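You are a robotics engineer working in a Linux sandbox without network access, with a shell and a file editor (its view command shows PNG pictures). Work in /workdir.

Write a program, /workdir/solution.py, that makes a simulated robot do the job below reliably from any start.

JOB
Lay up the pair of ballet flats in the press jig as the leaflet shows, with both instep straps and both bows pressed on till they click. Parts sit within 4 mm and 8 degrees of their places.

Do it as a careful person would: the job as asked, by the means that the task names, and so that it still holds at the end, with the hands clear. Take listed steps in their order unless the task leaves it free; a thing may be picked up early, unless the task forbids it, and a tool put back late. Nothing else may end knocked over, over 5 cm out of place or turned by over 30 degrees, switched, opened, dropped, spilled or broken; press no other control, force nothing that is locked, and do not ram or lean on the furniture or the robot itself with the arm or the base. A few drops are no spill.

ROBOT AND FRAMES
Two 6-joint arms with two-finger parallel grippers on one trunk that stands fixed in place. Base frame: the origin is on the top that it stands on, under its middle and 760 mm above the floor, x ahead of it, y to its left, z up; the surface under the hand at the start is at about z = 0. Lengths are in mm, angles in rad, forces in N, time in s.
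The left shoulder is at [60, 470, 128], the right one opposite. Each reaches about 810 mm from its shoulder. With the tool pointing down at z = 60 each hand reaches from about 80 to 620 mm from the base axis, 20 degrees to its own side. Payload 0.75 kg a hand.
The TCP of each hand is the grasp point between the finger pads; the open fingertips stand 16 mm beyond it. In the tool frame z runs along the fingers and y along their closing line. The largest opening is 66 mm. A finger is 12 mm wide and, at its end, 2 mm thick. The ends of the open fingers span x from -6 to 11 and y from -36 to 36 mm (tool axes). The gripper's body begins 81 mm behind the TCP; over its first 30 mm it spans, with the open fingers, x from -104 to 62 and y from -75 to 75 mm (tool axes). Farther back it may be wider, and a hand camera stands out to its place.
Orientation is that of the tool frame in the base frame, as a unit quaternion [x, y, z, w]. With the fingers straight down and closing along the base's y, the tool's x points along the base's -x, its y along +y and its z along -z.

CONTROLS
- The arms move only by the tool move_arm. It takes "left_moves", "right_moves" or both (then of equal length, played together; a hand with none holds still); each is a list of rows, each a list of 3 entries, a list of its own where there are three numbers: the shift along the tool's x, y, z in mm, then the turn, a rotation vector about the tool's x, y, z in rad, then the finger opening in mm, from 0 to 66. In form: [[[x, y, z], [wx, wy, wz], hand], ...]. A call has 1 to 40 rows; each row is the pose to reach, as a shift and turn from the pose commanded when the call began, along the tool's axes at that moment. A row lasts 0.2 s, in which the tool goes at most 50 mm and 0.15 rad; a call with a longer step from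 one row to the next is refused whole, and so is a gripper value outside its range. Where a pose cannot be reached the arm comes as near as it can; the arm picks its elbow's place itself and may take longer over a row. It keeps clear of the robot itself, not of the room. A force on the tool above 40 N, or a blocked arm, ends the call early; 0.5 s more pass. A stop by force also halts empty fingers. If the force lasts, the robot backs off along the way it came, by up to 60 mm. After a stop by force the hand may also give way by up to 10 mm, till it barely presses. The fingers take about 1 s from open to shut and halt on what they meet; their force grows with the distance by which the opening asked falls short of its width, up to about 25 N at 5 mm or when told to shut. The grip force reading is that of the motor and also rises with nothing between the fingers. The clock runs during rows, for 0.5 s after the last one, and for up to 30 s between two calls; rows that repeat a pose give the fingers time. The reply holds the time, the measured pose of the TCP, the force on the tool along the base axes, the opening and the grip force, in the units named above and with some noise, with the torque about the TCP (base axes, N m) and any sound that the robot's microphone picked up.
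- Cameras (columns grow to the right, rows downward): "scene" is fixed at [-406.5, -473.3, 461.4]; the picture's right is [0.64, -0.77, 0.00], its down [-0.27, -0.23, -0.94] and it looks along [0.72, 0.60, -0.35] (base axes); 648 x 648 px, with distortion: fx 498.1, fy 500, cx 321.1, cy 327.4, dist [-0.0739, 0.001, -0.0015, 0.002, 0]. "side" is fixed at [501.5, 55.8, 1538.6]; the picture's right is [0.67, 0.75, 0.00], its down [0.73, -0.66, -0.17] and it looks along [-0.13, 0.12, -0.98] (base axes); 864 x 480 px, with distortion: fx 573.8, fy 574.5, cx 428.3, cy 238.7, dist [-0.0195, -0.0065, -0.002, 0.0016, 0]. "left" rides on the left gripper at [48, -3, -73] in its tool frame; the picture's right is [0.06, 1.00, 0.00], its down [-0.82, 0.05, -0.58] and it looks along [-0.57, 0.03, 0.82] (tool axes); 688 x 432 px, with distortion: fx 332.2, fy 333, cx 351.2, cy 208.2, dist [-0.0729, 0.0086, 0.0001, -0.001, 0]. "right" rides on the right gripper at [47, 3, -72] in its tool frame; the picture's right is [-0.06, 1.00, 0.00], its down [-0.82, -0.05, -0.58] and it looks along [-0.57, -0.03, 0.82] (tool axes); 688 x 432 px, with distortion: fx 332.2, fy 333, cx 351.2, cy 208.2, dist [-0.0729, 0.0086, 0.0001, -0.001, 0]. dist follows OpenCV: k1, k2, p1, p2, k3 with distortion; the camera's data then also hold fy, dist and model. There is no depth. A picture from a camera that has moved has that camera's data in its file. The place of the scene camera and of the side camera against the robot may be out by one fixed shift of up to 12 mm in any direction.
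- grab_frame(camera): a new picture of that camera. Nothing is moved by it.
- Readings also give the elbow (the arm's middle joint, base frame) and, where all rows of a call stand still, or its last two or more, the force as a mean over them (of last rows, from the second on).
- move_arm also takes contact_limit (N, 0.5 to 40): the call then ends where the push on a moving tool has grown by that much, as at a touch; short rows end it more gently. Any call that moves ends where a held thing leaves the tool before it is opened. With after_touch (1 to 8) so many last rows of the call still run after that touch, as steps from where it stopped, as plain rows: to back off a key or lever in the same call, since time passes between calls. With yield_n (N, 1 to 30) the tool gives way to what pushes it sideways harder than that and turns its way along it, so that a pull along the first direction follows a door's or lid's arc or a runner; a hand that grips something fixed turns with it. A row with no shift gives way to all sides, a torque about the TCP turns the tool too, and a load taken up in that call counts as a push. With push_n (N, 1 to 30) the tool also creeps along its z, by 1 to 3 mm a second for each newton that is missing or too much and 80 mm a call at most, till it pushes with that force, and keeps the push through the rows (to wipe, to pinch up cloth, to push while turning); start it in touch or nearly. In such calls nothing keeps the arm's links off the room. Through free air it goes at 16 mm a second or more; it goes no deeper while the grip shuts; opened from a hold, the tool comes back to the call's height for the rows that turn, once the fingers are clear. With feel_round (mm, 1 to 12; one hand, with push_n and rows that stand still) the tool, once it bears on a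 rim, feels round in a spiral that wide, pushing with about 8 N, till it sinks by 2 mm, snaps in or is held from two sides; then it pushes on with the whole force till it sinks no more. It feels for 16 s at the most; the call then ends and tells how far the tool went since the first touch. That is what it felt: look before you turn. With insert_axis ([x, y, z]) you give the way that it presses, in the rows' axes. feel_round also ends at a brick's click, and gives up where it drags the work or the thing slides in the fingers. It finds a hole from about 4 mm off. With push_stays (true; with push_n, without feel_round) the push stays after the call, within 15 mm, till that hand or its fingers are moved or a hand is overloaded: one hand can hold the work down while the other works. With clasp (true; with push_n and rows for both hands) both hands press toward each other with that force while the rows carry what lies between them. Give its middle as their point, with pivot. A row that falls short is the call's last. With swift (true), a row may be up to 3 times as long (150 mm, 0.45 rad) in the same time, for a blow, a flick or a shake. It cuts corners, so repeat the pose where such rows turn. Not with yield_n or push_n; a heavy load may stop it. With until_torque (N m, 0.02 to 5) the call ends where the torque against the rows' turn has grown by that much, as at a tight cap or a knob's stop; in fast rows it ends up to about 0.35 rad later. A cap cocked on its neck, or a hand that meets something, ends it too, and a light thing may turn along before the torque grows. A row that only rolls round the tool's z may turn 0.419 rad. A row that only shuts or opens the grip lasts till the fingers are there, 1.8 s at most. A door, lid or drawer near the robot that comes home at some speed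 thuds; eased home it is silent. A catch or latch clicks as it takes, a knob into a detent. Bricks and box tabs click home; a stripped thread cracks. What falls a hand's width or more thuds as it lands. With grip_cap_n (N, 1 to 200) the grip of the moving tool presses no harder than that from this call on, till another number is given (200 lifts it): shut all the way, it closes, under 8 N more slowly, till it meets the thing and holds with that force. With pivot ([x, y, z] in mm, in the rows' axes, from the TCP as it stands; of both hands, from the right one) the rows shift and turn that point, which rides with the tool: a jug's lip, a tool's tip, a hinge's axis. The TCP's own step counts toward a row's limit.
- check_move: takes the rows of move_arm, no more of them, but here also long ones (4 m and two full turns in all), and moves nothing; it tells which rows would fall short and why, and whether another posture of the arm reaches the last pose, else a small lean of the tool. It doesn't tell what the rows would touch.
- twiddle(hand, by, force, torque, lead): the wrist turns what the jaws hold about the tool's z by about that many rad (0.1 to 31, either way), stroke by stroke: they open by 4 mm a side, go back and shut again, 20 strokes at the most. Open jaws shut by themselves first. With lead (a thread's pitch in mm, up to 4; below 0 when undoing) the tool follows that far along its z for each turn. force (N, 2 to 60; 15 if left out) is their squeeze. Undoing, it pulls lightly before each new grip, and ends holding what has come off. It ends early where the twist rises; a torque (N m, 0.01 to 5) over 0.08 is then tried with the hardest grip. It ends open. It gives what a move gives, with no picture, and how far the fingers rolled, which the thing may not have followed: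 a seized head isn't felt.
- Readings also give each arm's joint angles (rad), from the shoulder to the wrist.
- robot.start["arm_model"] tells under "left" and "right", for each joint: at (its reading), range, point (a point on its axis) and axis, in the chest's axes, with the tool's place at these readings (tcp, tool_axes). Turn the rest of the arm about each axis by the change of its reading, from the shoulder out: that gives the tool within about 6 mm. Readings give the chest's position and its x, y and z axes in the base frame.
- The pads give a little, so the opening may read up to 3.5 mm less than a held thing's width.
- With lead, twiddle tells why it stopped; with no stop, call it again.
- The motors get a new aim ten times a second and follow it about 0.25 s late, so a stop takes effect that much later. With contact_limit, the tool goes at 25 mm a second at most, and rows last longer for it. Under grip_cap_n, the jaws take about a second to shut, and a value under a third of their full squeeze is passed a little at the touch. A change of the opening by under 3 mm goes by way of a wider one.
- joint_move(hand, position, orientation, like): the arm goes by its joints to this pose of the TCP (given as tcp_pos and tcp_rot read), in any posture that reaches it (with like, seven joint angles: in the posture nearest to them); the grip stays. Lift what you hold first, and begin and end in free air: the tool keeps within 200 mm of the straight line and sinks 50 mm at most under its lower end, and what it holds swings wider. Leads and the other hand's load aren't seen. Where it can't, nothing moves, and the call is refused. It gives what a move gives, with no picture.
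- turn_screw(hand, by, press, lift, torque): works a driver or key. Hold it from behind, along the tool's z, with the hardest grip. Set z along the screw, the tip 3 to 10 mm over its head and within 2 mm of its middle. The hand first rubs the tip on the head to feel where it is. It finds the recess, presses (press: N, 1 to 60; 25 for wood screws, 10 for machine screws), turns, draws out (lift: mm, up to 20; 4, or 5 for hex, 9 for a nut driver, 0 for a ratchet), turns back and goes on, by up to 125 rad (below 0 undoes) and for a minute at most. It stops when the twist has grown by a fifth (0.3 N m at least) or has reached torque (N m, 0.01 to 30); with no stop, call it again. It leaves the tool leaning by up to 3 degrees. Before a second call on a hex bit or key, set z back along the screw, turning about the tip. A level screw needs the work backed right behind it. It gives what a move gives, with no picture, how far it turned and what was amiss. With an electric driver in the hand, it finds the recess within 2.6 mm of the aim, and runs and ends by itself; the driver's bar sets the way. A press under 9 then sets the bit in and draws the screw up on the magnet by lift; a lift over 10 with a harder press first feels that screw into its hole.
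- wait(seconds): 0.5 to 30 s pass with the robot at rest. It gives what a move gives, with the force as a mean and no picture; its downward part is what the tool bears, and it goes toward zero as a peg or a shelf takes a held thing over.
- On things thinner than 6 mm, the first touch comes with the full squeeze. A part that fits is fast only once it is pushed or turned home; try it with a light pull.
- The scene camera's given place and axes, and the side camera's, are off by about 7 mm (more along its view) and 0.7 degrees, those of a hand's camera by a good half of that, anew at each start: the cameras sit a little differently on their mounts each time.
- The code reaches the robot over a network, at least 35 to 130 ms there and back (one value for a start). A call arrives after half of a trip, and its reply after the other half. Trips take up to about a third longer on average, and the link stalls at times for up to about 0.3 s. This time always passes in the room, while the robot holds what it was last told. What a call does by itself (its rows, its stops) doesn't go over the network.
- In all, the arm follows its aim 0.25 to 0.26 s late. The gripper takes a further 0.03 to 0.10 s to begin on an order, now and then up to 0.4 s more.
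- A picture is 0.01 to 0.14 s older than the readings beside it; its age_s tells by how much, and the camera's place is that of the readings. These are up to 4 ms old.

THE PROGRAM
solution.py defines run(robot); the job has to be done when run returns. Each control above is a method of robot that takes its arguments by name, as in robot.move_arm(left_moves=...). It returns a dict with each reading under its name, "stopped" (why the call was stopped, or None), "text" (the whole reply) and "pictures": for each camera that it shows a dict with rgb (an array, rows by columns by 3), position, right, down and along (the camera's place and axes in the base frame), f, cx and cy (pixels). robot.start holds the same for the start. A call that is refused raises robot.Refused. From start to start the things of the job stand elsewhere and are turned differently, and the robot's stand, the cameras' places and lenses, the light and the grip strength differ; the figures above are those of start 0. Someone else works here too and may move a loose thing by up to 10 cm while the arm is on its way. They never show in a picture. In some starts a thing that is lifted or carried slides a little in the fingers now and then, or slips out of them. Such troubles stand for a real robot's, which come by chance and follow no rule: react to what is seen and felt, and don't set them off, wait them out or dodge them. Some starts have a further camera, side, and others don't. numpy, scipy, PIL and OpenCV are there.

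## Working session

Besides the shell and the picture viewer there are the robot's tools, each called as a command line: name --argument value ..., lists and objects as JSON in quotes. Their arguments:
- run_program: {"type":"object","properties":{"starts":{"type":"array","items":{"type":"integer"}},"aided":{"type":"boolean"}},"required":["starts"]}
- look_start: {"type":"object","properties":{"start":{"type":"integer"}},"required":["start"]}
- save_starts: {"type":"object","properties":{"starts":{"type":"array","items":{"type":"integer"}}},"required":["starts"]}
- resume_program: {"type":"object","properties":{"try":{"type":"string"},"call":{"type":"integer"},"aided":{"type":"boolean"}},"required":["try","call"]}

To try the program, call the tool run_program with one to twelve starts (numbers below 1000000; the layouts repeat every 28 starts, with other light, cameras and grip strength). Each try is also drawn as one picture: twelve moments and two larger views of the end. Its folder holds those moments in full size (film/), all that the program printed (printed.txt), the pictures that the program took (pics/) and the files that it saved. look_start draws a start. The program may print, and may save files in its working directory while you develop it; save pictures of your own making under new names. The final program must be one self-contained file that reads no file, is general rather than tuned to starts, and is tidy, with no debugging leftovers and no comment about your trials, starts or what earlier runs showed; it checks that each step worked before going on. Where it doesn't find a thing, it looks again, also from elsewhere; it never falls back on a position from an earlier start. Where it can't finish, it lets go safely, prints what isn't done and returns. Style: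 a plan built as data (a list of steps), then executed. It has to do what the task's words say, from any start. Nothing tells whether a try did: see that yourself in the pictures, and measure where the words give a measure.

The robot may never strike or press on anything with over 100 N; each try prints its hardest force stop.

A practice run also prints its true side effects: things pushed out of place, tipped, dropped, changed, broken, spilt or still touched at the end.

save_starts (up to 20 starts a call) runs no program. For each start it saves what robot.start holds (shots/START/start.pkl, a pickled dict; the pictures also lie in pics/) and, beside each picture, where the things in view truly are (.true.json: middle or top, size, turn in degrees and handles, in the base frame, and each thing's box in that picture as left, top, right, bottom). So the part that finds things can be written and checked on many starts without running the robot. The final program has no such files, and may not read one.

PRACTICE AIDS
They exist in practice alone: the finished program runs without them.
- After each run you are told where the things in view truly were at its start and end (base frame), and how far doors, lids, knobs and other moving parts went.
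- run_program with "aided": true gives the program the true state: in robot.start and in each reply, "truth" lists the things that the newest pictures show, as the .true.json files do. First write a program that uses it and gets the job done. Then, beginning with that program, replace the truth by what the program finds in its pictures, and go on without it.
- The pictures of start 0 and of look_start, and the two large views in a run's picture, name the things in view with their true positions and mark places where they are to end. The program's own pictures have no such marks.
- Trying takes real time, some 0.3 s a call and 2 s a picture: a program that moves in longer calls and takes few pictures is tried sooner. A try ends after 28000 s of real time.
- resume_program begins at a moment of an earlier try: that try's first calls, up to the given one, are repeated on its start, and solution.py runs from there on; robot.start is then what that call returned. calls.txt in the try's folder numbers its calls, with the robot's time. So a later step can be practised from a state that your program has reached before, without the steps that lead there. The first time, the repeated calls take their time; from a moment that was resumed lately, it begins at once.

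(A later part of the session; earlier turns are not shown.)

```bash
cd /workdir && cat src/g_sight.py src/h_finding.py
```

```text
# ---------------------------------------------------------------- following things in a picture

class Sight:
    """One picture of a hand's camera, with the joint readings and the opening at which it was taken."""

    def __init__(self, world, hand, q, picture, opening, dice):
        self.world, self.hand, self.q, self.picture, self.dice = world, hand, q, picture, dice
        self.fits = {}
        picture.hide_fingers(world.mounts[hand], opening)

    @property
    def camera(self):
        return self.world.tool(self.hand, self.q) @ self.world.mounts[self.hand]

    @property
    def things(self):
        return [thing for thing in self.world.things if {thing.holder, thing.finder} <= {None, self.hand}]

    def expected(self, thing):
        return inv(self.world.mounts[self.hand] if thing.holder else self.camera) @ thing.pose

    def share_shown(self, thing):
        points = probes_of("leaflet")[0][0] if thing.kind == "leaflet" else thing.points
        return self.picture.shows(carry(self.expected(thing), points)).mean()

    def size_shown(self, thing):
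        return self.share_shown(thing) * thing.size[:2].sum() / np.linalg.norm(self.expected(thing)[:3, 3])

    def cover(self, thing, material=None):
        """The pixels on which a thing should show, with a small margin; if it has this material, only those of it."""
        mask, T = np.zeros_like(self.picture.clear), self.expected(thing)
        shapes = [face for mesh in thing.meshes if mesh.material == material
                  for face in carry(T, mesh.points)[mesh.faces] if np.linalg.det(face) < 0] or [carry(T, thing.points)]
        if thing.kind == "leaflet":
            shapes = [np.linspace(shapes[0][:4], np.roll(shapes[0][:4], 1, 0), 20).reshape(-1, 3)]
        for points in (points[points[:, 2] > 10] for points in shapes):
            if len(points) > 2:
                cv2.fillConvexPoly(mask, cv2.convexHull(np.int32(self.picture.pixels(points).round())), 1)
        return cv2.dilate(mask, np.ones((5, 5))) > 0

    def heights(self, pixels):
        """The heights of what should show at these pixels."""
        camera, rays = self.camera, self.picture.rays(pixels)
        pieces = [piece for thing in self.things if thing.kind != "leaflet" and self.share_shown(thing) > 0
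                  for piece in pieces_of(thing.meshes, self.expected(thing))]
        depth = np.minimum(cast_rays(pieces, rays)[0], 1e4)
        return np.maximum(carry(camera, rays * depth[:, None])[:, 2], 0)

    def sunk(self, thing):
        """By how much a thin thing is supposed to lie below what bears it, which would hide it."""
        if thing.holder or thing.size[2] > 6:
            return 0.0
        points = carry(thing.pose, thing.points[::len(thing.points) // 12] * [0.7, 0.7, 0])
        others = [other for other in self.things if other is not thing and not other.holder and gap(other.pose, thing.pose) < 130]
        depth = np.median(ground(others, points) - points[:, 2])
        return depth if 0 < depth < 5 else 0.0

    def others(self, thing):
        """The pieces of the other things that may lie before or behind this one."""
        def box(points):
            xy = points[:, :2] / np.maximum(points[:, 2:], 1e-3)
            return xy.min(0), xy.max(0)

        low, high = box(carry(self.expected(thing), thing.points))
        pieces, lowered = [], pose(self.expected(thing)[:3, 2] * -self.sunk(thing))
        for other in self.things:
            if other is not thing:
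                T = lowered @ self.expected(other)
                points = carry(T, other.points)
                start, end = box(points)
                if points[:, 2].max() > 10 and (start < high + 0.05).all() and (end > low - 0.05).all():
                    pieces += pieces_of(other.meshes, T)
        return pieces

    def fit(self, thing, extra=np.zeros(6)):
        """Fits a thing near its expected pose, which may be out by an extra doubt; tells how great a surprise that is."""
        self.world.wander(self.hand, self.q)
        _, slopes = self.world.in_tool(self.hand, self.q, thing)
        expected = self.expected(thing)
        narrow = slopes @ self.world.covariance @ slopes.T + self.floor(thing, expected)
        wide = narrow + np.diag(extra ** 2)
        fit = Fit(self.picture, thing.meshes, expected, wide, self.others(thing), self.dice)
        step = pose_step(inv(expected) @ fit.pose)
        fit.surprise, fit.jump = step @ np.linalg.solve(wide, step), step @ np.linalg.solve(narrow, step)
        return fit

    @staticmethod
    def floor(thing, T):
        """The covariance that no number of marks brings down, since shapes and edges are only known so well."""
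        size = thing.size[:2]
        ray = inv(T)[:3, 3]
        distance = np.linalg.norm(ray)
        blur = 0.1 + 0.0006 * distance
        floor = np.diag(np.r_[[blur] * 3, 3 * blur / size[1], 3 * blur / size[0], 1.5 * blur / size.max()] ** 2)
        floor[:3, :3] += np.outer(ray, ray) * (2 * blur / size.mean()) ** 2
        return floor

    def take_in(self, thing, fit):
        _, slopes = self.world.in_tool(self.hand, self.q, thing)
        pull = fit.information @ pose_step(inv(self.expected(thing)) @ fit.pose) + fit.pull
        damping = np.linalg.inv(np.eye(6) + fit.information @ self.floor(thing, fit.pose))
        self.world.update(slopes, damping @ fit.information, damping @ pull)

    def follow(self, thing, *extras, limit=30):
        """Looks for a thing where it is expected, then ever farther off, and takes in what is seen."""
        extra, fit = None, self.fit(thing)
        for doubt in extras:
            if fit.quality > LOOKS[thing.kind].quality + 0.1 and fit.surprise < 12:
                break
            other = self.fit(thing, doubt)
            if other.surprise < 30 and (other.quality > fit.quality + 0.04 or fit.surprise > 12):
                extra, fit = doubt, other
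        self.fits[thing] = fit
        if fit.quality < 0.75 * LOOKS[thing.kind].quality or fit.surprise > limit:
            return False
        if extra is not None and fit.jump > 12:
            self.world.loosen(thing, extra)
        self.take_in(thing, fit)
        return True

    def follow_all(self, but=(), most=5):
        """Follows the things that show largest; those that are not quite where the others suggest may have slid."""
        things = [thing for thing in self.things if not thing.holder and not thing.covered and thing not in but]
        things = [thing for thing in things if thing.kind != "leaflet" and self.share_shown(thing) > 0.2]
        things = sorted(things, key=self.size_shown, reverse=True)[:most]
        agreed = [thing for thing in things if self.follow(thing, limit=12)]
        for thing in things:
            if self.fits[thing].surprise > 12:
                self.follow(thing, *[SLID] * bool(agreed and thing.kind in SEATS))


# ---------------------------------------------------------------- finding things in a picture

# For each kind: the material that betrays it, the height at which it is kept, the share of its edges that shows in a
# true fit, the turns (degrees) that its colour alone cannot tell apart, and the kinds that show the same colour.
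Looks = collections.namedtuple("Looks", "material height quality turns alike")
LOOKS = {
    "insole": Looks("insole", PEDESTAL_TOP, 0.78, (0, 180), ()),
    "upper": Looks("pink", 0, 0.58, (0, 180), ()),
    "sole": Looks("sole", 0, 0.70, (0, 180), ("tray",)),
    "jig": Looks("rubber", 0, 0.62, (0, 180), ()),
    "leaflet": Looks("pink", 0, 0.65, (0,), ("upper",)),
    "tray": Looks("wood", 0, 0.65, (0,), ("sole",)),
    "heel": Looks("heel", 0, 0.78, (0, 60, 120, 180, 240, 300), ("upper",)),
    "cushion": Looks("cushion", PEDESTAL_TOP, 0.78, (0, 90), ()),
    "gel": Looks("gel", PEDESTAL_TOP, 0.70, (0, 45, 90, 135), ()),
    "shank": Looks("steel", PEDESTAL_TOP, 0.78, (0,), ("jig",)),
    "strap": Looks("pink", 0, 0.72, (0,), ("upper",)),
    "bow": Looks("gold", 0, 0.60, (0, 30, 60, 90, 120, 150), ("upper", "strap")),
}
LARGE_KINDS = ("insole", "upper", "sole", "jig", "leaflet", "tray")


def on_work_area(points):
    x, y = points[..., 0], np.abs(points[..., 1])
    from_shoulder = np.hypot(x - shoulder("left")[0], y - shoulder("left")[1])
    return (x > -90) & (from_shoulder < 710) & (from_shoulder > 95) & (np.hypot(x, y) > 55)


@functools.lru_cache(None)
def probes_of(kind, topple=()):
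    """Points that show the kind's material, and points round them that do not, each with the side it is seen from."""
    if kind == "leaflet":
        inside = on_leaflet([(u + du, v + dv) for u, v in LEAFLET_SHOES for du, dv in ((0, 0), (2, 3), (-2, -3))])
        outside = on_leaflet([(u, v) for u in (-160, -50, -10, 30, 60, 141, 170) for v in (25, 50, 75, 100)])
        return [(points, np.tile([-1.0, 0, 0.6], (len(points), 1))) for points in (inside, outside)]
    meshes = [mesh for mesh in meshes_of(kind, 1, topple) if mesh.material == LOOKS[kind].material]
    corners = np.vstack([mesh.points[mesh.faces] for mesh in meshes])
    normals = np.cross(corners[:, 1] - corners[:, 0], corners[:, 2] - corners[:, 0])
    area = np.linalg.norm(normals, axis=1) * (unit(normals)[:, 2] > -0.3)
    dice = np.random.default_rng(0)
    face = np.searchsorted(np.cumsum(area), (np.arange(60) + 0.5) / 60 * area.sum())
    inside = (dice.dirichlet(np.ones(3), 60)[..., None] * corners[face]).sum(1), unit(normals[face])
    plan = np.zeros((300, 300), np.uint8)
    for triangle in corners:
        cv2.fillConvexPoly(plan, np.int32(triangle[:, :2].round() + 150), 1)
    margin = int(np.clip(np.sqrt(plan.sum()) / 10, 3, 7))
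    plan = cv2.dilate(plan, cv2.getStructuringElement(cv2.MORPH_ELLIPSE, (2 * margin + 1,) * 2))
    border = np.vstack(cv2.findContours(plan, cv2.RETR_EXTERNAL, cv2.CHAIN_APPROX_NONE)[0])[:, 0] - 150.0
    border = border[np.linspace(0, len(border), 36, endpoint=False).astype(int)]
    points = corners.reshape(-1, 3)
    distance = np.linalg.norm(border[:, None] - points[:, :2], axis=2)
    nearby = distance < distance.min(1, keepdims=True) + 5
    outward = ring(unit(grown(border, -1) - border), 0)
    outside = np.vstack([ring(border, np.where(nearby, points[:, 2], np.inf).min(1)),
                         ring(border, np.where(nearby, points[:, 2], 0).max(1))])
    return inside, (outside, np.vstack([outward, -outward]) + [0, 0, 0.2])


def colour_scores(picture, layer, camera, probes, places, height):
    """For places (x, y, turn): how much more a thing's material shows on it than round it."""
    c, s, zero = np.cos(places[:, 2]), np.sin(places[:, 2]), np.zeros(len(places))
    turns = np.stack([c, -s, zero, s, c, zero, zero, zero, zero + 1], 1).reshape(-1, 3, 3)
    offsets = ring(places[:, :2], height) - camera[:3, 3]
    to_camera = np.float32(turns.transpose(0, 2, 1) @ camera[:3, :3])
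    eyes = np.float32(-(offsets[:, None] @ turns))
    means, shares = [], []
    for points, normals in probes:
        rays = np.float32(points) - eyes
        facing = (rays * np.float32(normals)).sum(2) < 0
        value, shown = np.moveaxis(picture.sample(layer, rays @ to_camera), 2, 0) * facing
        means.append(value.sum(1) / (shown.sum(1) + 1))
        shares.append(shown.sum(1) / (facing.sum(1) + 1e-6))
    return (means[0] - means[1]) * np.minimum(np.minimum(*shares) / 0.75, 1) ** 0.7


def colour_layer(sight, kind, astray):
    """For each pixel how much it looks like this kind and like nothing known, and whether it tells anything."""
    looks, picture = LOOKS[kind], sight.picture
    known = np.zeros(picture.clear.shape, bool)
    for thing in sorted(sight.things, key=lambda thing: thing.pose[2, 3]):
        if thing.kind in (kind, "leaflet") + looks.alike:
            known[sight.cover(thing, looks.material if astray else None)] = True
        elif astray and thing.kind in HANDED:
            known[sight.cover(thing)] = False
    return np.float32(np.dstack([picture.layer(looks.material) * ~known, picture.clear & ~(known & astray)]))


def colour_places(sight, kind, within, astray=False, topple=()):
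    """Poses at which the colours of the picture would fit a thing of this kind, each with its score."""
    picture, camera, dice = sight.picture, sight.camera, sight.dice
    layer, probes, found = colour_layer(sight, kind, astray), probes_of(kind, topple), []
    count, labels, boxes, _ = cv2.connectedComponentsWithStats(np.uint8(layer[..., 0] > 0.5))
    anchors = probes[0][0]
    breadth = np.ptp(anchors[:, :2], axis=0)
    for label in 1 + np.argsort(-boxes[1:, cv2.CC_STAT_AREA])[:12]:
        if boxes[label, cv2.CC_STAT_AREA] < 8:
            break
        pixels = np.argwhere(labels == label)[:, ::-1]
        some = pixels[dice.integers(len(pixels), size=600)]
        resting_share = 20 if topple and kind in HANDED else 75
        height = np.percentile(sight.heights(some[:60]), resting_share) + 2 if astray else LOOKS[kind].height
        rays = picture.rays(some) @ camera[:3, :3].T
        anchor, turn = anchors[dice.integers(len(anchors), size=600)], dice.uniform(-np.pi, np.pi, 600)
        depth = (height + anchor[:, 2] - camera[2, 3]) / np.minimum(rays[:, 2], -1e-3)
        if kind != "leaflet" and len(pixels) * (np.median(depth) / picture.focal) ** 2 < 0.06 * breadth.prod():
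            continue
        spot = (camera[:3, 3] + rays * depth[:, None]) @ [1, 1j, 0] - anchor @ [1, 1j, 0] * np.exp(1j * turn)
        places = np.c_[spot.real, spot.imag, turn]
        places = places[within(places)]
        if len(places) < 20:
            continue
        jitter = np.array([0.12 * breadth.min() + 1] * 2 + [0.15])
        for _ in range(4):
            scores = colour_scores(picture, layer, camera, probes, places, height)
            best = np.argsort(-scores)[:16]
            top, score = places[best], scores[best[0]]
            if score < 0.15:
                break
            places, jitter = np.vstack([top, np.repeat(top, 14, 0) + dice.normal(size=(224, 3)) * jitter]), 0.55 * jitter
        if score > (0.25 if astray else 0.35):
            found.append((score, flat(top[0, 0], top[0, 1], height, top[0, 2])))
    return found


def take_in_all(sights, thing, doubt):
    """Adds a thing and fits it in each of the sights; returns the mean quality of these fits."""
    sights[0].world.add(sights[0].hand, sights[0].q, thing, doubt)
    qualities, weights = [], []
    for sight in sights:
        fit = sight.fit(thing)
        if fit.quality > 0.4 and fit.surprise < 30:
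            sight.take_in(thing, fit)
        elif not qualities:
            return 0.0
        qualities.append(fit.quality * (fit.surprise < 30))
        weights.append(fit.count)
    return np.average(qualities, weights=weights) if sum(weights) > (60 if thing.kind in LARGE_KINDS else 14) else 0.0


def tried_out(sights, thing, doubt):
    """A thing as it would be fitted in these sights, with the quality of that, while the world stays as it is."""
    with sights[0].world.supposing():
        thing.quality = take_in_all(sights, thing, doubt)
    return thing


def best_sights(sights, first, thing):
    others = (sight for sight in sights if sight is not first and sight.share_shown(thing) > 0.45)
    return [first] + sorted(others, key=lambda sight: -sight.size_shown(thing))[:2]


def best_variant(sights, kind, T, doubt, sides=(1, -1), topple=()):
    """Of the ways in which a thing of this kind could lie at T, the one that fits best."""
    variants = [Thing(kind, side, T @ flat(0, 0, 0, np.radians(turn)), topple)
                for side in (sides if kind in HANDED else (1,)) for turn in LOOKS[kind].turns]
    return max((tried_out(sights, thing, doubt) for thing in variants), key=lambda thing: thing.quality)


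def level_doubt(kind):
    return spread(8, 0.4, 0.004, 0.08) if kind in LARGE_KINDS else spread(4, 0.4, 0.004, 0.22)


def discover(sights, kind, within=on_work_area):
    """Adds the things of this kind that the sights show and the world does not know yet; returns them."""
    places = sorted((entry + (sight,) for sight in sights for entry in colour_places(sight, kind, within)),
                    key=lambda entry: -entry[0])
    tried, new, apart = [], [], 45 if kind in LARGE_KINDS else 22
    for _, T, sight in places[:14]:
        known = [thing.pose for thing in sight.things if thing.kind == kind and not thing.holder]
        if any(gap(T, other) < apart for other in known) or sum(gap(T, other) < 15 for other in tried) > 1:
            continue
        tried.append(T)
        chosen = best_sights(sights, sight, Thing(kind, 1, T))
        thing = best_variant(chosen, kind, T, level_doubt(kind))
        if thing.quality > LOOKS[kind].quality:
            thing.pose = flat(*thing.pose[:2, 3], T[2, 3], heading(thing.pose))
            thing.quality = take_in_all(chosen, thing, level_doubt(kind))
            new.append(thing)
            if kind in ("jig", "leaflet"):
                break
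    return new


def strays(sights, kind, side, within):
    """Ways in which a part may lie that has fallen or been moved, toppled or on other things; the likeliest first."""
    found, doubt = [], np.maximum(level_doubt(kind), spread(0, 7, 0.14 if kind in LARGE_KINDS else 0.2, 0))
    for topple in ((), *SOUGHT.get(kind, ())):
        for sight in sights:
            for _, T in sorted(colour_places(sight, kind, within, True, topple), key=lambda entry: -entry[0])[:3]:
                stray = best_variant(best_sights(sights, sight, Thing(kind, 1, T)), kind, T, doubt, (side,), topple)
                if all(np.linalg.norm(stray.middle - other.middle) > 9 for other in sight.world.all_of(kind)):
                    found.append(stray)
    return sorted(found, key=lambda thing: -thing.quality + 0.04 * (kind in HANDED and thing.topple == UPSIDE_DOWN))


def adopt(sights, stray):
    """Adds a stray part to the world; as lying level on what is under it, if that fits about as well."""
    world, sights = sights[0].world, sorted(sights, key=lambda sight: -sight.size_shown(stray))
    part = stray.on_nearest_face()
    height = np.percentile(ground(world.things, carry(part.pose, part.points)), 97)
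    level = Thing(part.kind, part.side, flat(*part.pose[:2, 3], height, heading(part.pose)), part.topple)
    doubt = np.maximum(level_doubt(part.kind), spread(0, 1.5, 0.06, 0))
    if tried_out(sights, level, level_doubt(part.kind)).quality > stray.quality - 0.04:
        part.pose, doubt = flat(*level.pose[:2, 3], height, heading(level.pose)), level_doubt(part.kind)
    part.quality, part.handled = take_in_all(sights, part, doubt), True


def find_tray(sights, insole):
    """The tray lies under the insole, with the small parts on the shoe's outer side."""
    x, y = INSOLE_ON_TRAY
    tray = Thing("tray", 1, insole.pose @ flat(-x, -y * insole.side, -PEDESTAL_TOP, np.pi * (insole.side < 0)))
    chosen = sorted(sights, key=lambda sight: -sight.size_shown(tray))[:3]
    if take_in_all(chosen, tray, spread(3, 0.4, 0.004, 0.02)) < LOOKS["tray"].quality:
        sights[0].world.forget(tray)


def over(things, margin=0.0):
    """A test of whether points lie, in plan, within the bounds of any of these things."""
    def test(points):
        hits = np.zeros(len(points), bool)
        for thing in things:
            local = carry(inv(thing.pose), ring(points[:, :2], 0))[:, :2]
            hits |= ((local > thing.points[:, :2].min(0) - margin) & (local < thing.points[:, :2].max(0) + margin)).all(1)
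        return hits
    return test


def survey_alone(sights):
    """Works out one arm's errors from the large parts, then finds these anew with the errors known."""
    world, hand = sights[0].world, sights[0].hand

    def near(points):
        return on_work_area(points) & (np.linalg.norm(points[:, :2] - shoulder(hand)[:2], axis=1) < 760)

    for sight in sights:
        sight.follow_all()
        for kind in ("insole", "upper", "sole"):
            for thing in discover([sight], kind, near):
                thing.finder = hand
    world.start_anew(hand)
    for kind in ("insole", "upper", "sole", "jig"):
        for thing in discover(sights, kind, near):
            thing.finder = hand


def join_surveys(world):
    """Makes one thing of each that both arms have found, which ties the arms' frames together."""
    left, right = ([thing for thing in world.things if thing.finder == hand] for hand in HANDS)
    pairs = [(a, b) for a in left for b in right if (a.kind, a.side) == (b.kind, b.side) and gap(a.pose, b.pose) < 100]
    for pair in sorted(pairs, key=lambda pair: LOOKS[pair[0].kind].quality - min(thing.quality for thing in pair)):
        worse, better = sorted(pair, key=lambda thing: thing.quality)
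        if worse in world.things and better in world.things:
            world.tie(worse, better, np.eye(4), spread(1, 1, 0.01, 0.01))
            world.forget(worse)
    for thing in sorted(world.things, key=lambda thing: thing.quality):
        thing.finder = None
        if any(other is not thing and other.kind == thing.kind and gap(other.pose, thing.pose) < 35 for other in world.things):
            world.forget(thing)


def take_stock(sights):
    world = sights[0].world
    for hand in HANDS:
        survey_alone([sight for sight in sights if sight.hand == hand])
    join_surveys(world)
    discover(sights, "insole")
    for insole in world.all_of("insole"):
        find_tray(sights, insole)
    trays = world.all_of("tray")
    for sole in world.all_of("sole"):
        if over(trays)(sole.pose[None, :3, 3]):
            world.forget(sole)
    for kind in ("upper", "sole", "leaflet"):
        discover(sights, kind)
    for sight in sights:
        sight.follow_all()
    for kind in ("heel", "strap", "bow", "cushion", "gel", "shank"):
        discover(sights, kind, over(trays) if LOOKS[kind].height else on_work_area)
```

```bash
cd /workdir && cat src/i_room.py src/j_arm.py
```

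```text
# ---------------------------------------------------------------- room to move

# Balls (x, y, z, radius) that enclose the gripper's body, and the finger on its +y side when shut.
BODY_BALLS = np.array([(0, 50, -102, 32), (0, -50, -102, 32), (0, 0, -105, 38), (44, 0, -88, 24), (-80, 0, -118, 34),
                       (-42, 0, -122, 34), (0, 0, -150, 42), (0, 0, -200, 45)], float)
FINGER_BALLS = np.array([(3, 0.5, 13, 3), (2, 1.5, 4, 6), (0, 4, -10, 10), (0, 8, -28, 15), (0, 12, -56, 24)], float)
TRUNK = (((0, 0, 0), (0, 0, 70), 56), ((0, 0, 70), (-60, 0, 700), 36))
BASE_DRUMS, BASE_BOX = ((112, 88), (60, 170)), np.array([(-200, -75, 0), (-60, 75, 85)])
EASEL_DEPTH, EASEL_HEIGHT = 175.0, 266.0


def box_distance(points, low, high):
    beyond = np.maximum(low - points, points - high)
    return np.linalg.norm(np.maximum(beyond, 0), axis=1) + np.minimum(beyond.max(1), 0)


def rod_distance(points, start, end, radius):
    start, along = np.asarray(start, float), np.subtract(end, start)
    share = np.clip((points - start) @ along / (along @ along), 0, 1)
    return np.linalg.norm(points - start - share[:, None] * along, axis=1) - radius


def drum_distance(points, radius, height):
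    return box_distance(np.c_[np.linalg.norm(points[:, :2], axis=1), points[:, 2]], -1e3, np.array([radius, height]))


def thing_distance(thing, points):
    local = carry(inv(thing.pose), points)
    if thing.kind == "leaflet":
        before = local @ [-np.cos(LEAFLET_LEAN), 0, np.sin(LEAFLET_LEAN)]
        return np.maximum(before, box_distance(local, np.array([0, -212, 0]), np.array([EASEL_DEPTH, 212, EASEL_HEIGHT])))
    return box_distance(local, thing.points.min(0), thing.points.max(0))


def ground(things, points):
    """The height of what lies under each of these points."""
    view = inv(pose([*points[:, :2].mean(0), 2000], TOOL_DOWN))
    pieces = [piece for thing in things if thing.kind != "leaflet" for piece in pieces_of(thing.meshes, view @ thing.pose)]
    rays = carry(view, points)
    return np.maximum(2000 - cast_rays(pieces, rays / rays[:, 2:])[0], 0)


def placed(T, balls):
    return np.c_[carry(T, balls[:, :3]), balls[:, 3]]


def finger_balls(opening):
    one = FINGER_BALLS + [0, opening / 2, 0, 0]
    return np.vstack([one, one * [1, -1, 1, 1]])


def load_balls(thing, T):
    """A thing's bounds as a grid of balls without size, for its pose T."""
    low, high = thing.points.min(0), thing.points.max(0)
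    grid = np.meshgrid(*[np.linspace(a, b, 2 + int((b - a) / 45)) for a, b in zip(low, high)], 0)
    return placed(T, np.stack(grid, -1).reshape(-1, 4))


def link_balls(hand, q):
    _, (_, _, elbow, wrist, _, _), _ = linkage(hand, q)
    return ring(np.linspace(elbow, wrist, 4, endpoint=False), 42)


def room_among(things, balls):
    """The least distance between balls and things, or the bench."""
    distances = [balls[:, 2]] + [thing_distance(thing, balls[:, :3]) for thing in things]
    return (np.min(distances, axis=0) - balls[:, 3]).min()


def base_distance(hand, points):
    """How far points are from the space round an arm's base out of which the robot keeps its hands."""
    local = points - shoulder(hand) * [1, 1, 0]
    return np.min([drum_distance(local, *drum) for drum in BASE_DRUMS] + [box_distance(local, *BASE_BOX)], axis=0)


def cell_distance(world, points):
    """How far points are from what stands tall: the trunk and the easel."""
    easels = [thing_distance(easel, points) for easel in world.all_of("leaflet")]
    return np.min([rod_distance(points, *rod) for rod in TRUNK] + easels, axis=0)


def room_for_arm(world, hand, q, extra):
    """The room that the cell leaves an arm at these joint readings, with further balls given in its tool's frame."""
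    balls = np.vstack([BODY_BALLS, extra])
    true = np.vstack([placed(world.tool(hand, q), balls), link_balls(hand, q + world.errors[hand][:6])])
    return min((cell_distance(world, true[:, :3]) - true[:, 3]).min(),
               (base_distance(hand, carry(forward(hand, q), balls[:, :3])) - balls[:, 3]).min())


def clash(things, balls):
    """By how much balls, if they come from above, sink into things."""
    near = [thing for thing in things if (thing_distance(thing, balls[:, :3]) < balls[:, 3]).any()]
    rims = (balls[:, None, :3] + balls[:, None, 3:] * ring(circle(0.85, steps=6), -0.3)).reshape(-1, 3)
    return max((ground(near, rims) - rims[:, 2]).max(), 0) if near else 0.0


# ---------------------------------------------------------------- moving an arm

FINGERTIP = np.array([3.0, 0.0, 15.7])
WIDE_OPEN = 66.0
JOINTS = np.arange(6)
# By how much each joint comes to rest beyond its order when it has turned forwards (first row) or backwards, and by
# how much more the shoulder does so for each mm that the arm reaches out.
JOINT_LAG = np.array([[-1, -4, 1, -3, -6, -2.7], [1.3, -1, 15.6, 3.7, 4, 2.8]]) / 1e3
SHOULDER_LAG = np.outer([20.5, 72], JOINTS == 1) / 1e6
RUN_UP = np.array([0.012, 0.016, 0.018, 0.022, 0.016, 0.024])


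class Mishap(Exception):
    """A step did not go as it should, and may be tried again."""


class Refusal(Mishap):
    """The robot has refused a move."""


class NotFound(Mishap):
    """A thing has been sought all over the bench in vain."""


def down(x, y, z, yaw=0.0, tilt=0.0):
    """A pose with the fingers downwards; the camera looks towards the yaw, and the tilt swings the tips that way."""
    return pose((x, y, z), rot_z(yaw) @ rot_y(-tilt) @ TOOL_DOWN)


def raised(T, by):
    return pose(T[:3, 3] + [0, 0, by], T[:3, :3])


def drawn_back(T, by):
    """A pose of the tool moved up, as steeply as can be while the fingers slide along what lies between them."""
    return pose(T[:3, 3] + by * unit([0, 0, 1] - T[2, 1] * T[:3, 1]), T[:3, :3])


class Arm:
    """One arm. Its joints stick and lag, so exact poses are always approached the same way, from above."""

    def __init__(self, robot, world, hand):
        self.robot, self.world, self.hand = robot, world, hand
        self.load, self.hold, self.held_width = None, None, 0.0
        self.parked, self.at_rest, self.refused = False, False, []
        self.backwards, self.trims = np.zeros(6, int), np.zeros((2, 6))
        self.read(robot.start)
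        self.given_mount = inv(self.reading) @ given_pose(robot.start["pictures"][hand])

    def listen(self, reply):
        heard = " ".join(line for line in reply["text"].lower().splitlines() if line.startswith("heard"))
        for word in re.findall(r"snap|click|pop", heard):
            self.world.clicked = word != "pop"
            self.world.popped |= word == "pop"
        return reply

    def read(self, reply):
        self.listen(reply)
        rotation = Rotation.from_quat(reply[self.hand + "_tcp_rot"]).as_matrix()
        self.reading = pose(reply[self.hand + "_tcp_pos"], rotation)
        self.q, self.at_rest = inverse(self.hand, self.reading), False
        self.width = reply[self.hand + "_gripper_width"]
        self.push = reply[self.hand + "_wrist_force"][2]

    def picture(self):
        """A picture that belongs to the last readings."""
        if not self.at_rest:
            self.wait(0.5)
        return self.listen(self.robot.grab_frame(camera=self.hand))["pictures"][self.hand]

    def wait(self, seconds):
        self.read(self.robot.wait(seconds=seconds))
        self.at_rest = True

    @property
    def tool(self):
        return self.world.tool(self.hand, self.q)

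    @property
    def holds_load(self):
        return self.width > self.held_width - 4

    def joints(self, T):
        q = self.world.joints(self.hand, T)
        if joint_room(q) < -0.02:
            raise Mishap(f"a pose is out of the {self.hand} arm's reach")
        return q

    def set_opening(self, opening):
        row = [[0, 0, 0], [0, 0, 0], float(np.clip(opening, 0, WIDE_OPEN))]
        self.read(self.robot.move_arm(**{self.hand + "_moves": [row]}))

    def order(self, q):
        T = forward(self.hand, q)
        try:
            reply = self.robot.joint_move(hand=self.hand, position=T[:3, 3].tolist(), like=np.insert(q, 2, 0).tolist(),
                                          orientation=Rotation.from_matrix(T[:3, :3]).as_quat().tolist())
        except self.robot.Refused as refusal:
            self.refused.append(q)
            raise Refusal(f"a move was refused ({refusal})") from None
        self.read(reply)
        self.parked, self.refused = False, [other for other in self.refused if np.abs(q - other).max() > 0.08]
        if reply["stopped"]:
            self.refused += [q] * ("force" in reply["stopped"])
            raise Mishap(f"a move was stopped ({reply['stopped']})")

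    def lags(self, q):
        reach = np.linalg.norm(forward(self.hand, q)[:2, 3] - shoulder(self.hand)[:2])
        return JOINT_LAG + SHOULDER_LAG * reach + self.trims

    def send(self, goal):
        """Orders the joints so that they come to rest at these readings."""
        self.backwards = np.where(np.abs(goal - self.q) > 0.004, goal < self.q, self.backwards)
        self.order(goal - self.lags(goal)[self.backwards, JOINTS])

    def swing(self, goal):
        """Sends the joints on a long way; in stages, if that is refused as one move."""
        try:
            self.send(goal)
        except Refusal:
            for q in np.linspace(self.q, goal, 5)[1:]:
                self.send(q)

    def allows(self, q, margin=0.0):
        """Whether a posture is within the joints' ranges and unlike any that has been refused."""
        return joint_room(q) > margin and all(np.abs(q - other).max() > 0.08 for other in self.refused)

    def within_reach(self, T, radius=None):
        """The joint readings for a pose in free air, drawn towards the middle of the arm's range as far as need be."""
        out = T[:2, 3] - shoulder(self.hand)[:2]
        distance = np.linalg.norm(out)
        for r in np.linspace(min(distance, radius or distance), 300, 40):
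            q = self.world.joints(self.hand, pose([*(T[:2, 3] + out * (r / distance - 1)), T[2, 3]], T[:3, :3]))
            if q is not None:
                q[5] = np.clip(q[5], JOINT_LOW[5] + 0.01, JOINT_HIGH[5] - 0.01)
                if self.allows(q) and room_for_arm(self.world, self.hand, q, finger_balls(self.width)) > 0:
                    return q
        return None

    def rooms(self, postures):
        """How far the arm and its load are from everything else in each of these postures."""
        balls = finger_balls(self.width)
        if self.load:
            balls = np.vstack([balls, load_balls(self.load, self.load.pose)])
        things = [thing for thing in self.world.things if not thing.holder]
        return np.array([min(room_for_arm(self.world, self.hand, q, balls) + 10,
                             room_among(things, placed(self.world.tool(self.hand, q), np.vstack([balls, BODY_BALLS]))))
                         for q in postures])

    def way_is_clear(self, start, end, margin):
        """Whether a move by the joints keeps this far from everything, or at least gains room towards its middle."""
        room = self.rooms(np.linspace(start, end, 2 + int(np.abs(end - start).max() / 0.06)))
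        ramp = np.arange(len(room)) * margin / 5 - 3
        return (room >= np.minimum(margin, np.minimum(room[0] + ramp, room[-1] + ramp[::-1]))).all()

    def ways_to(self, goal):
        """Rows of postures that lead to a goal, ever higher up and nearer to the arm's base."""
        yield [goal]
        ends = [self.world.tool(self.hand, q) for q in (self.q, goal)]
        above = [self.within_reach(raised(T, max(100 - T[2, 3], 0))) for T in ends]
        for height, radius in ((100, None), (130, None), (170, None), (150, 380), (230, 380), (300, 300), (340, 240)):
            first, last = (self.within_reach(raised(T, max(height - T[2, 3], 0)), radius) for T in ends)
            for way in ([last], [first], [first, last], [above[0], first, last, above[1]]):
                if all(q is not None for q in way):
                    yield way + [goal]

    def travel(self, goal):
        """Goes to these joint readings by the lowest way that is clear."""
        for margin in (22.0, 8.0):
            for way in self.ways_to(goal):
                if all(self.way_is_clear(a, b, margin) for a, b in zip([self.q] + way, way)):
                    for q in way:
                        self.swing(q)
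                    return
        raise Mishap(f"the {self.hand} arm finds no clear way")

    def go_near(self, T):
        """Goes to a pose in free air, or as near to it as reach and room allow."""
        for lift in range(0, 150, 10):
            goal = self.within_reach(raised(T, lift))
            if goal is not None and self.rooms([goal])[0] > 9:
                with contextlib.suppress(Refusal):
                    return self.travel(goal)
        raise Mishap(f"a pose is out of the {self.hand} arm's reach")

    def approach(self, T, from_afar=False):
        """Comes down to a pose with a short run-up in every joint, and learns by how much the joints lag there."""
        q = self.joints(T)
        back = np.linalg.solve(jacobian(self.hand, q), np.r_[T[2, :3], 0, 0, 0]) * 20
        back = np.where(back > 0.003, 1, -1) * np.clip(np.abs(back), RUN_UP, 0.15)
        if from_afar:
            self.trims *= 0.5
        (self.travel if from_afar else self.send)(q + back)
        self.send(q)
        self.wait(0.8)
        self.trims[self.backwards, JOINTS] += 0.7 * (self.q - q)
        self.trims = np.clip(self.trims, -0.02, 0.02)

    def lower(self, T):
        self.send(self.joints(T))

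    def rise(self, by):
        """Draws back upwards; first the joints take up their slack, so that all of them set off together."""
        goal = self.within_reach(drawn_back(self.tool, by))
        if goal is None:
            raise Mishap(f"the {self.hand} arm cannot rise")
        forwards, backwards = self.lags(self.q)
        share = 0.5 - np.clip((goal - self.q) / 0.02, -0.42, 0.42)
        self.order(self.q - forwards - share * (backwards - forwards))
        self.send(goal)

    def park(self):
        if not self.parked:
            self.go_near(down(260, 470 * SIDE[self.hand], 300))
            self.parked = True
```

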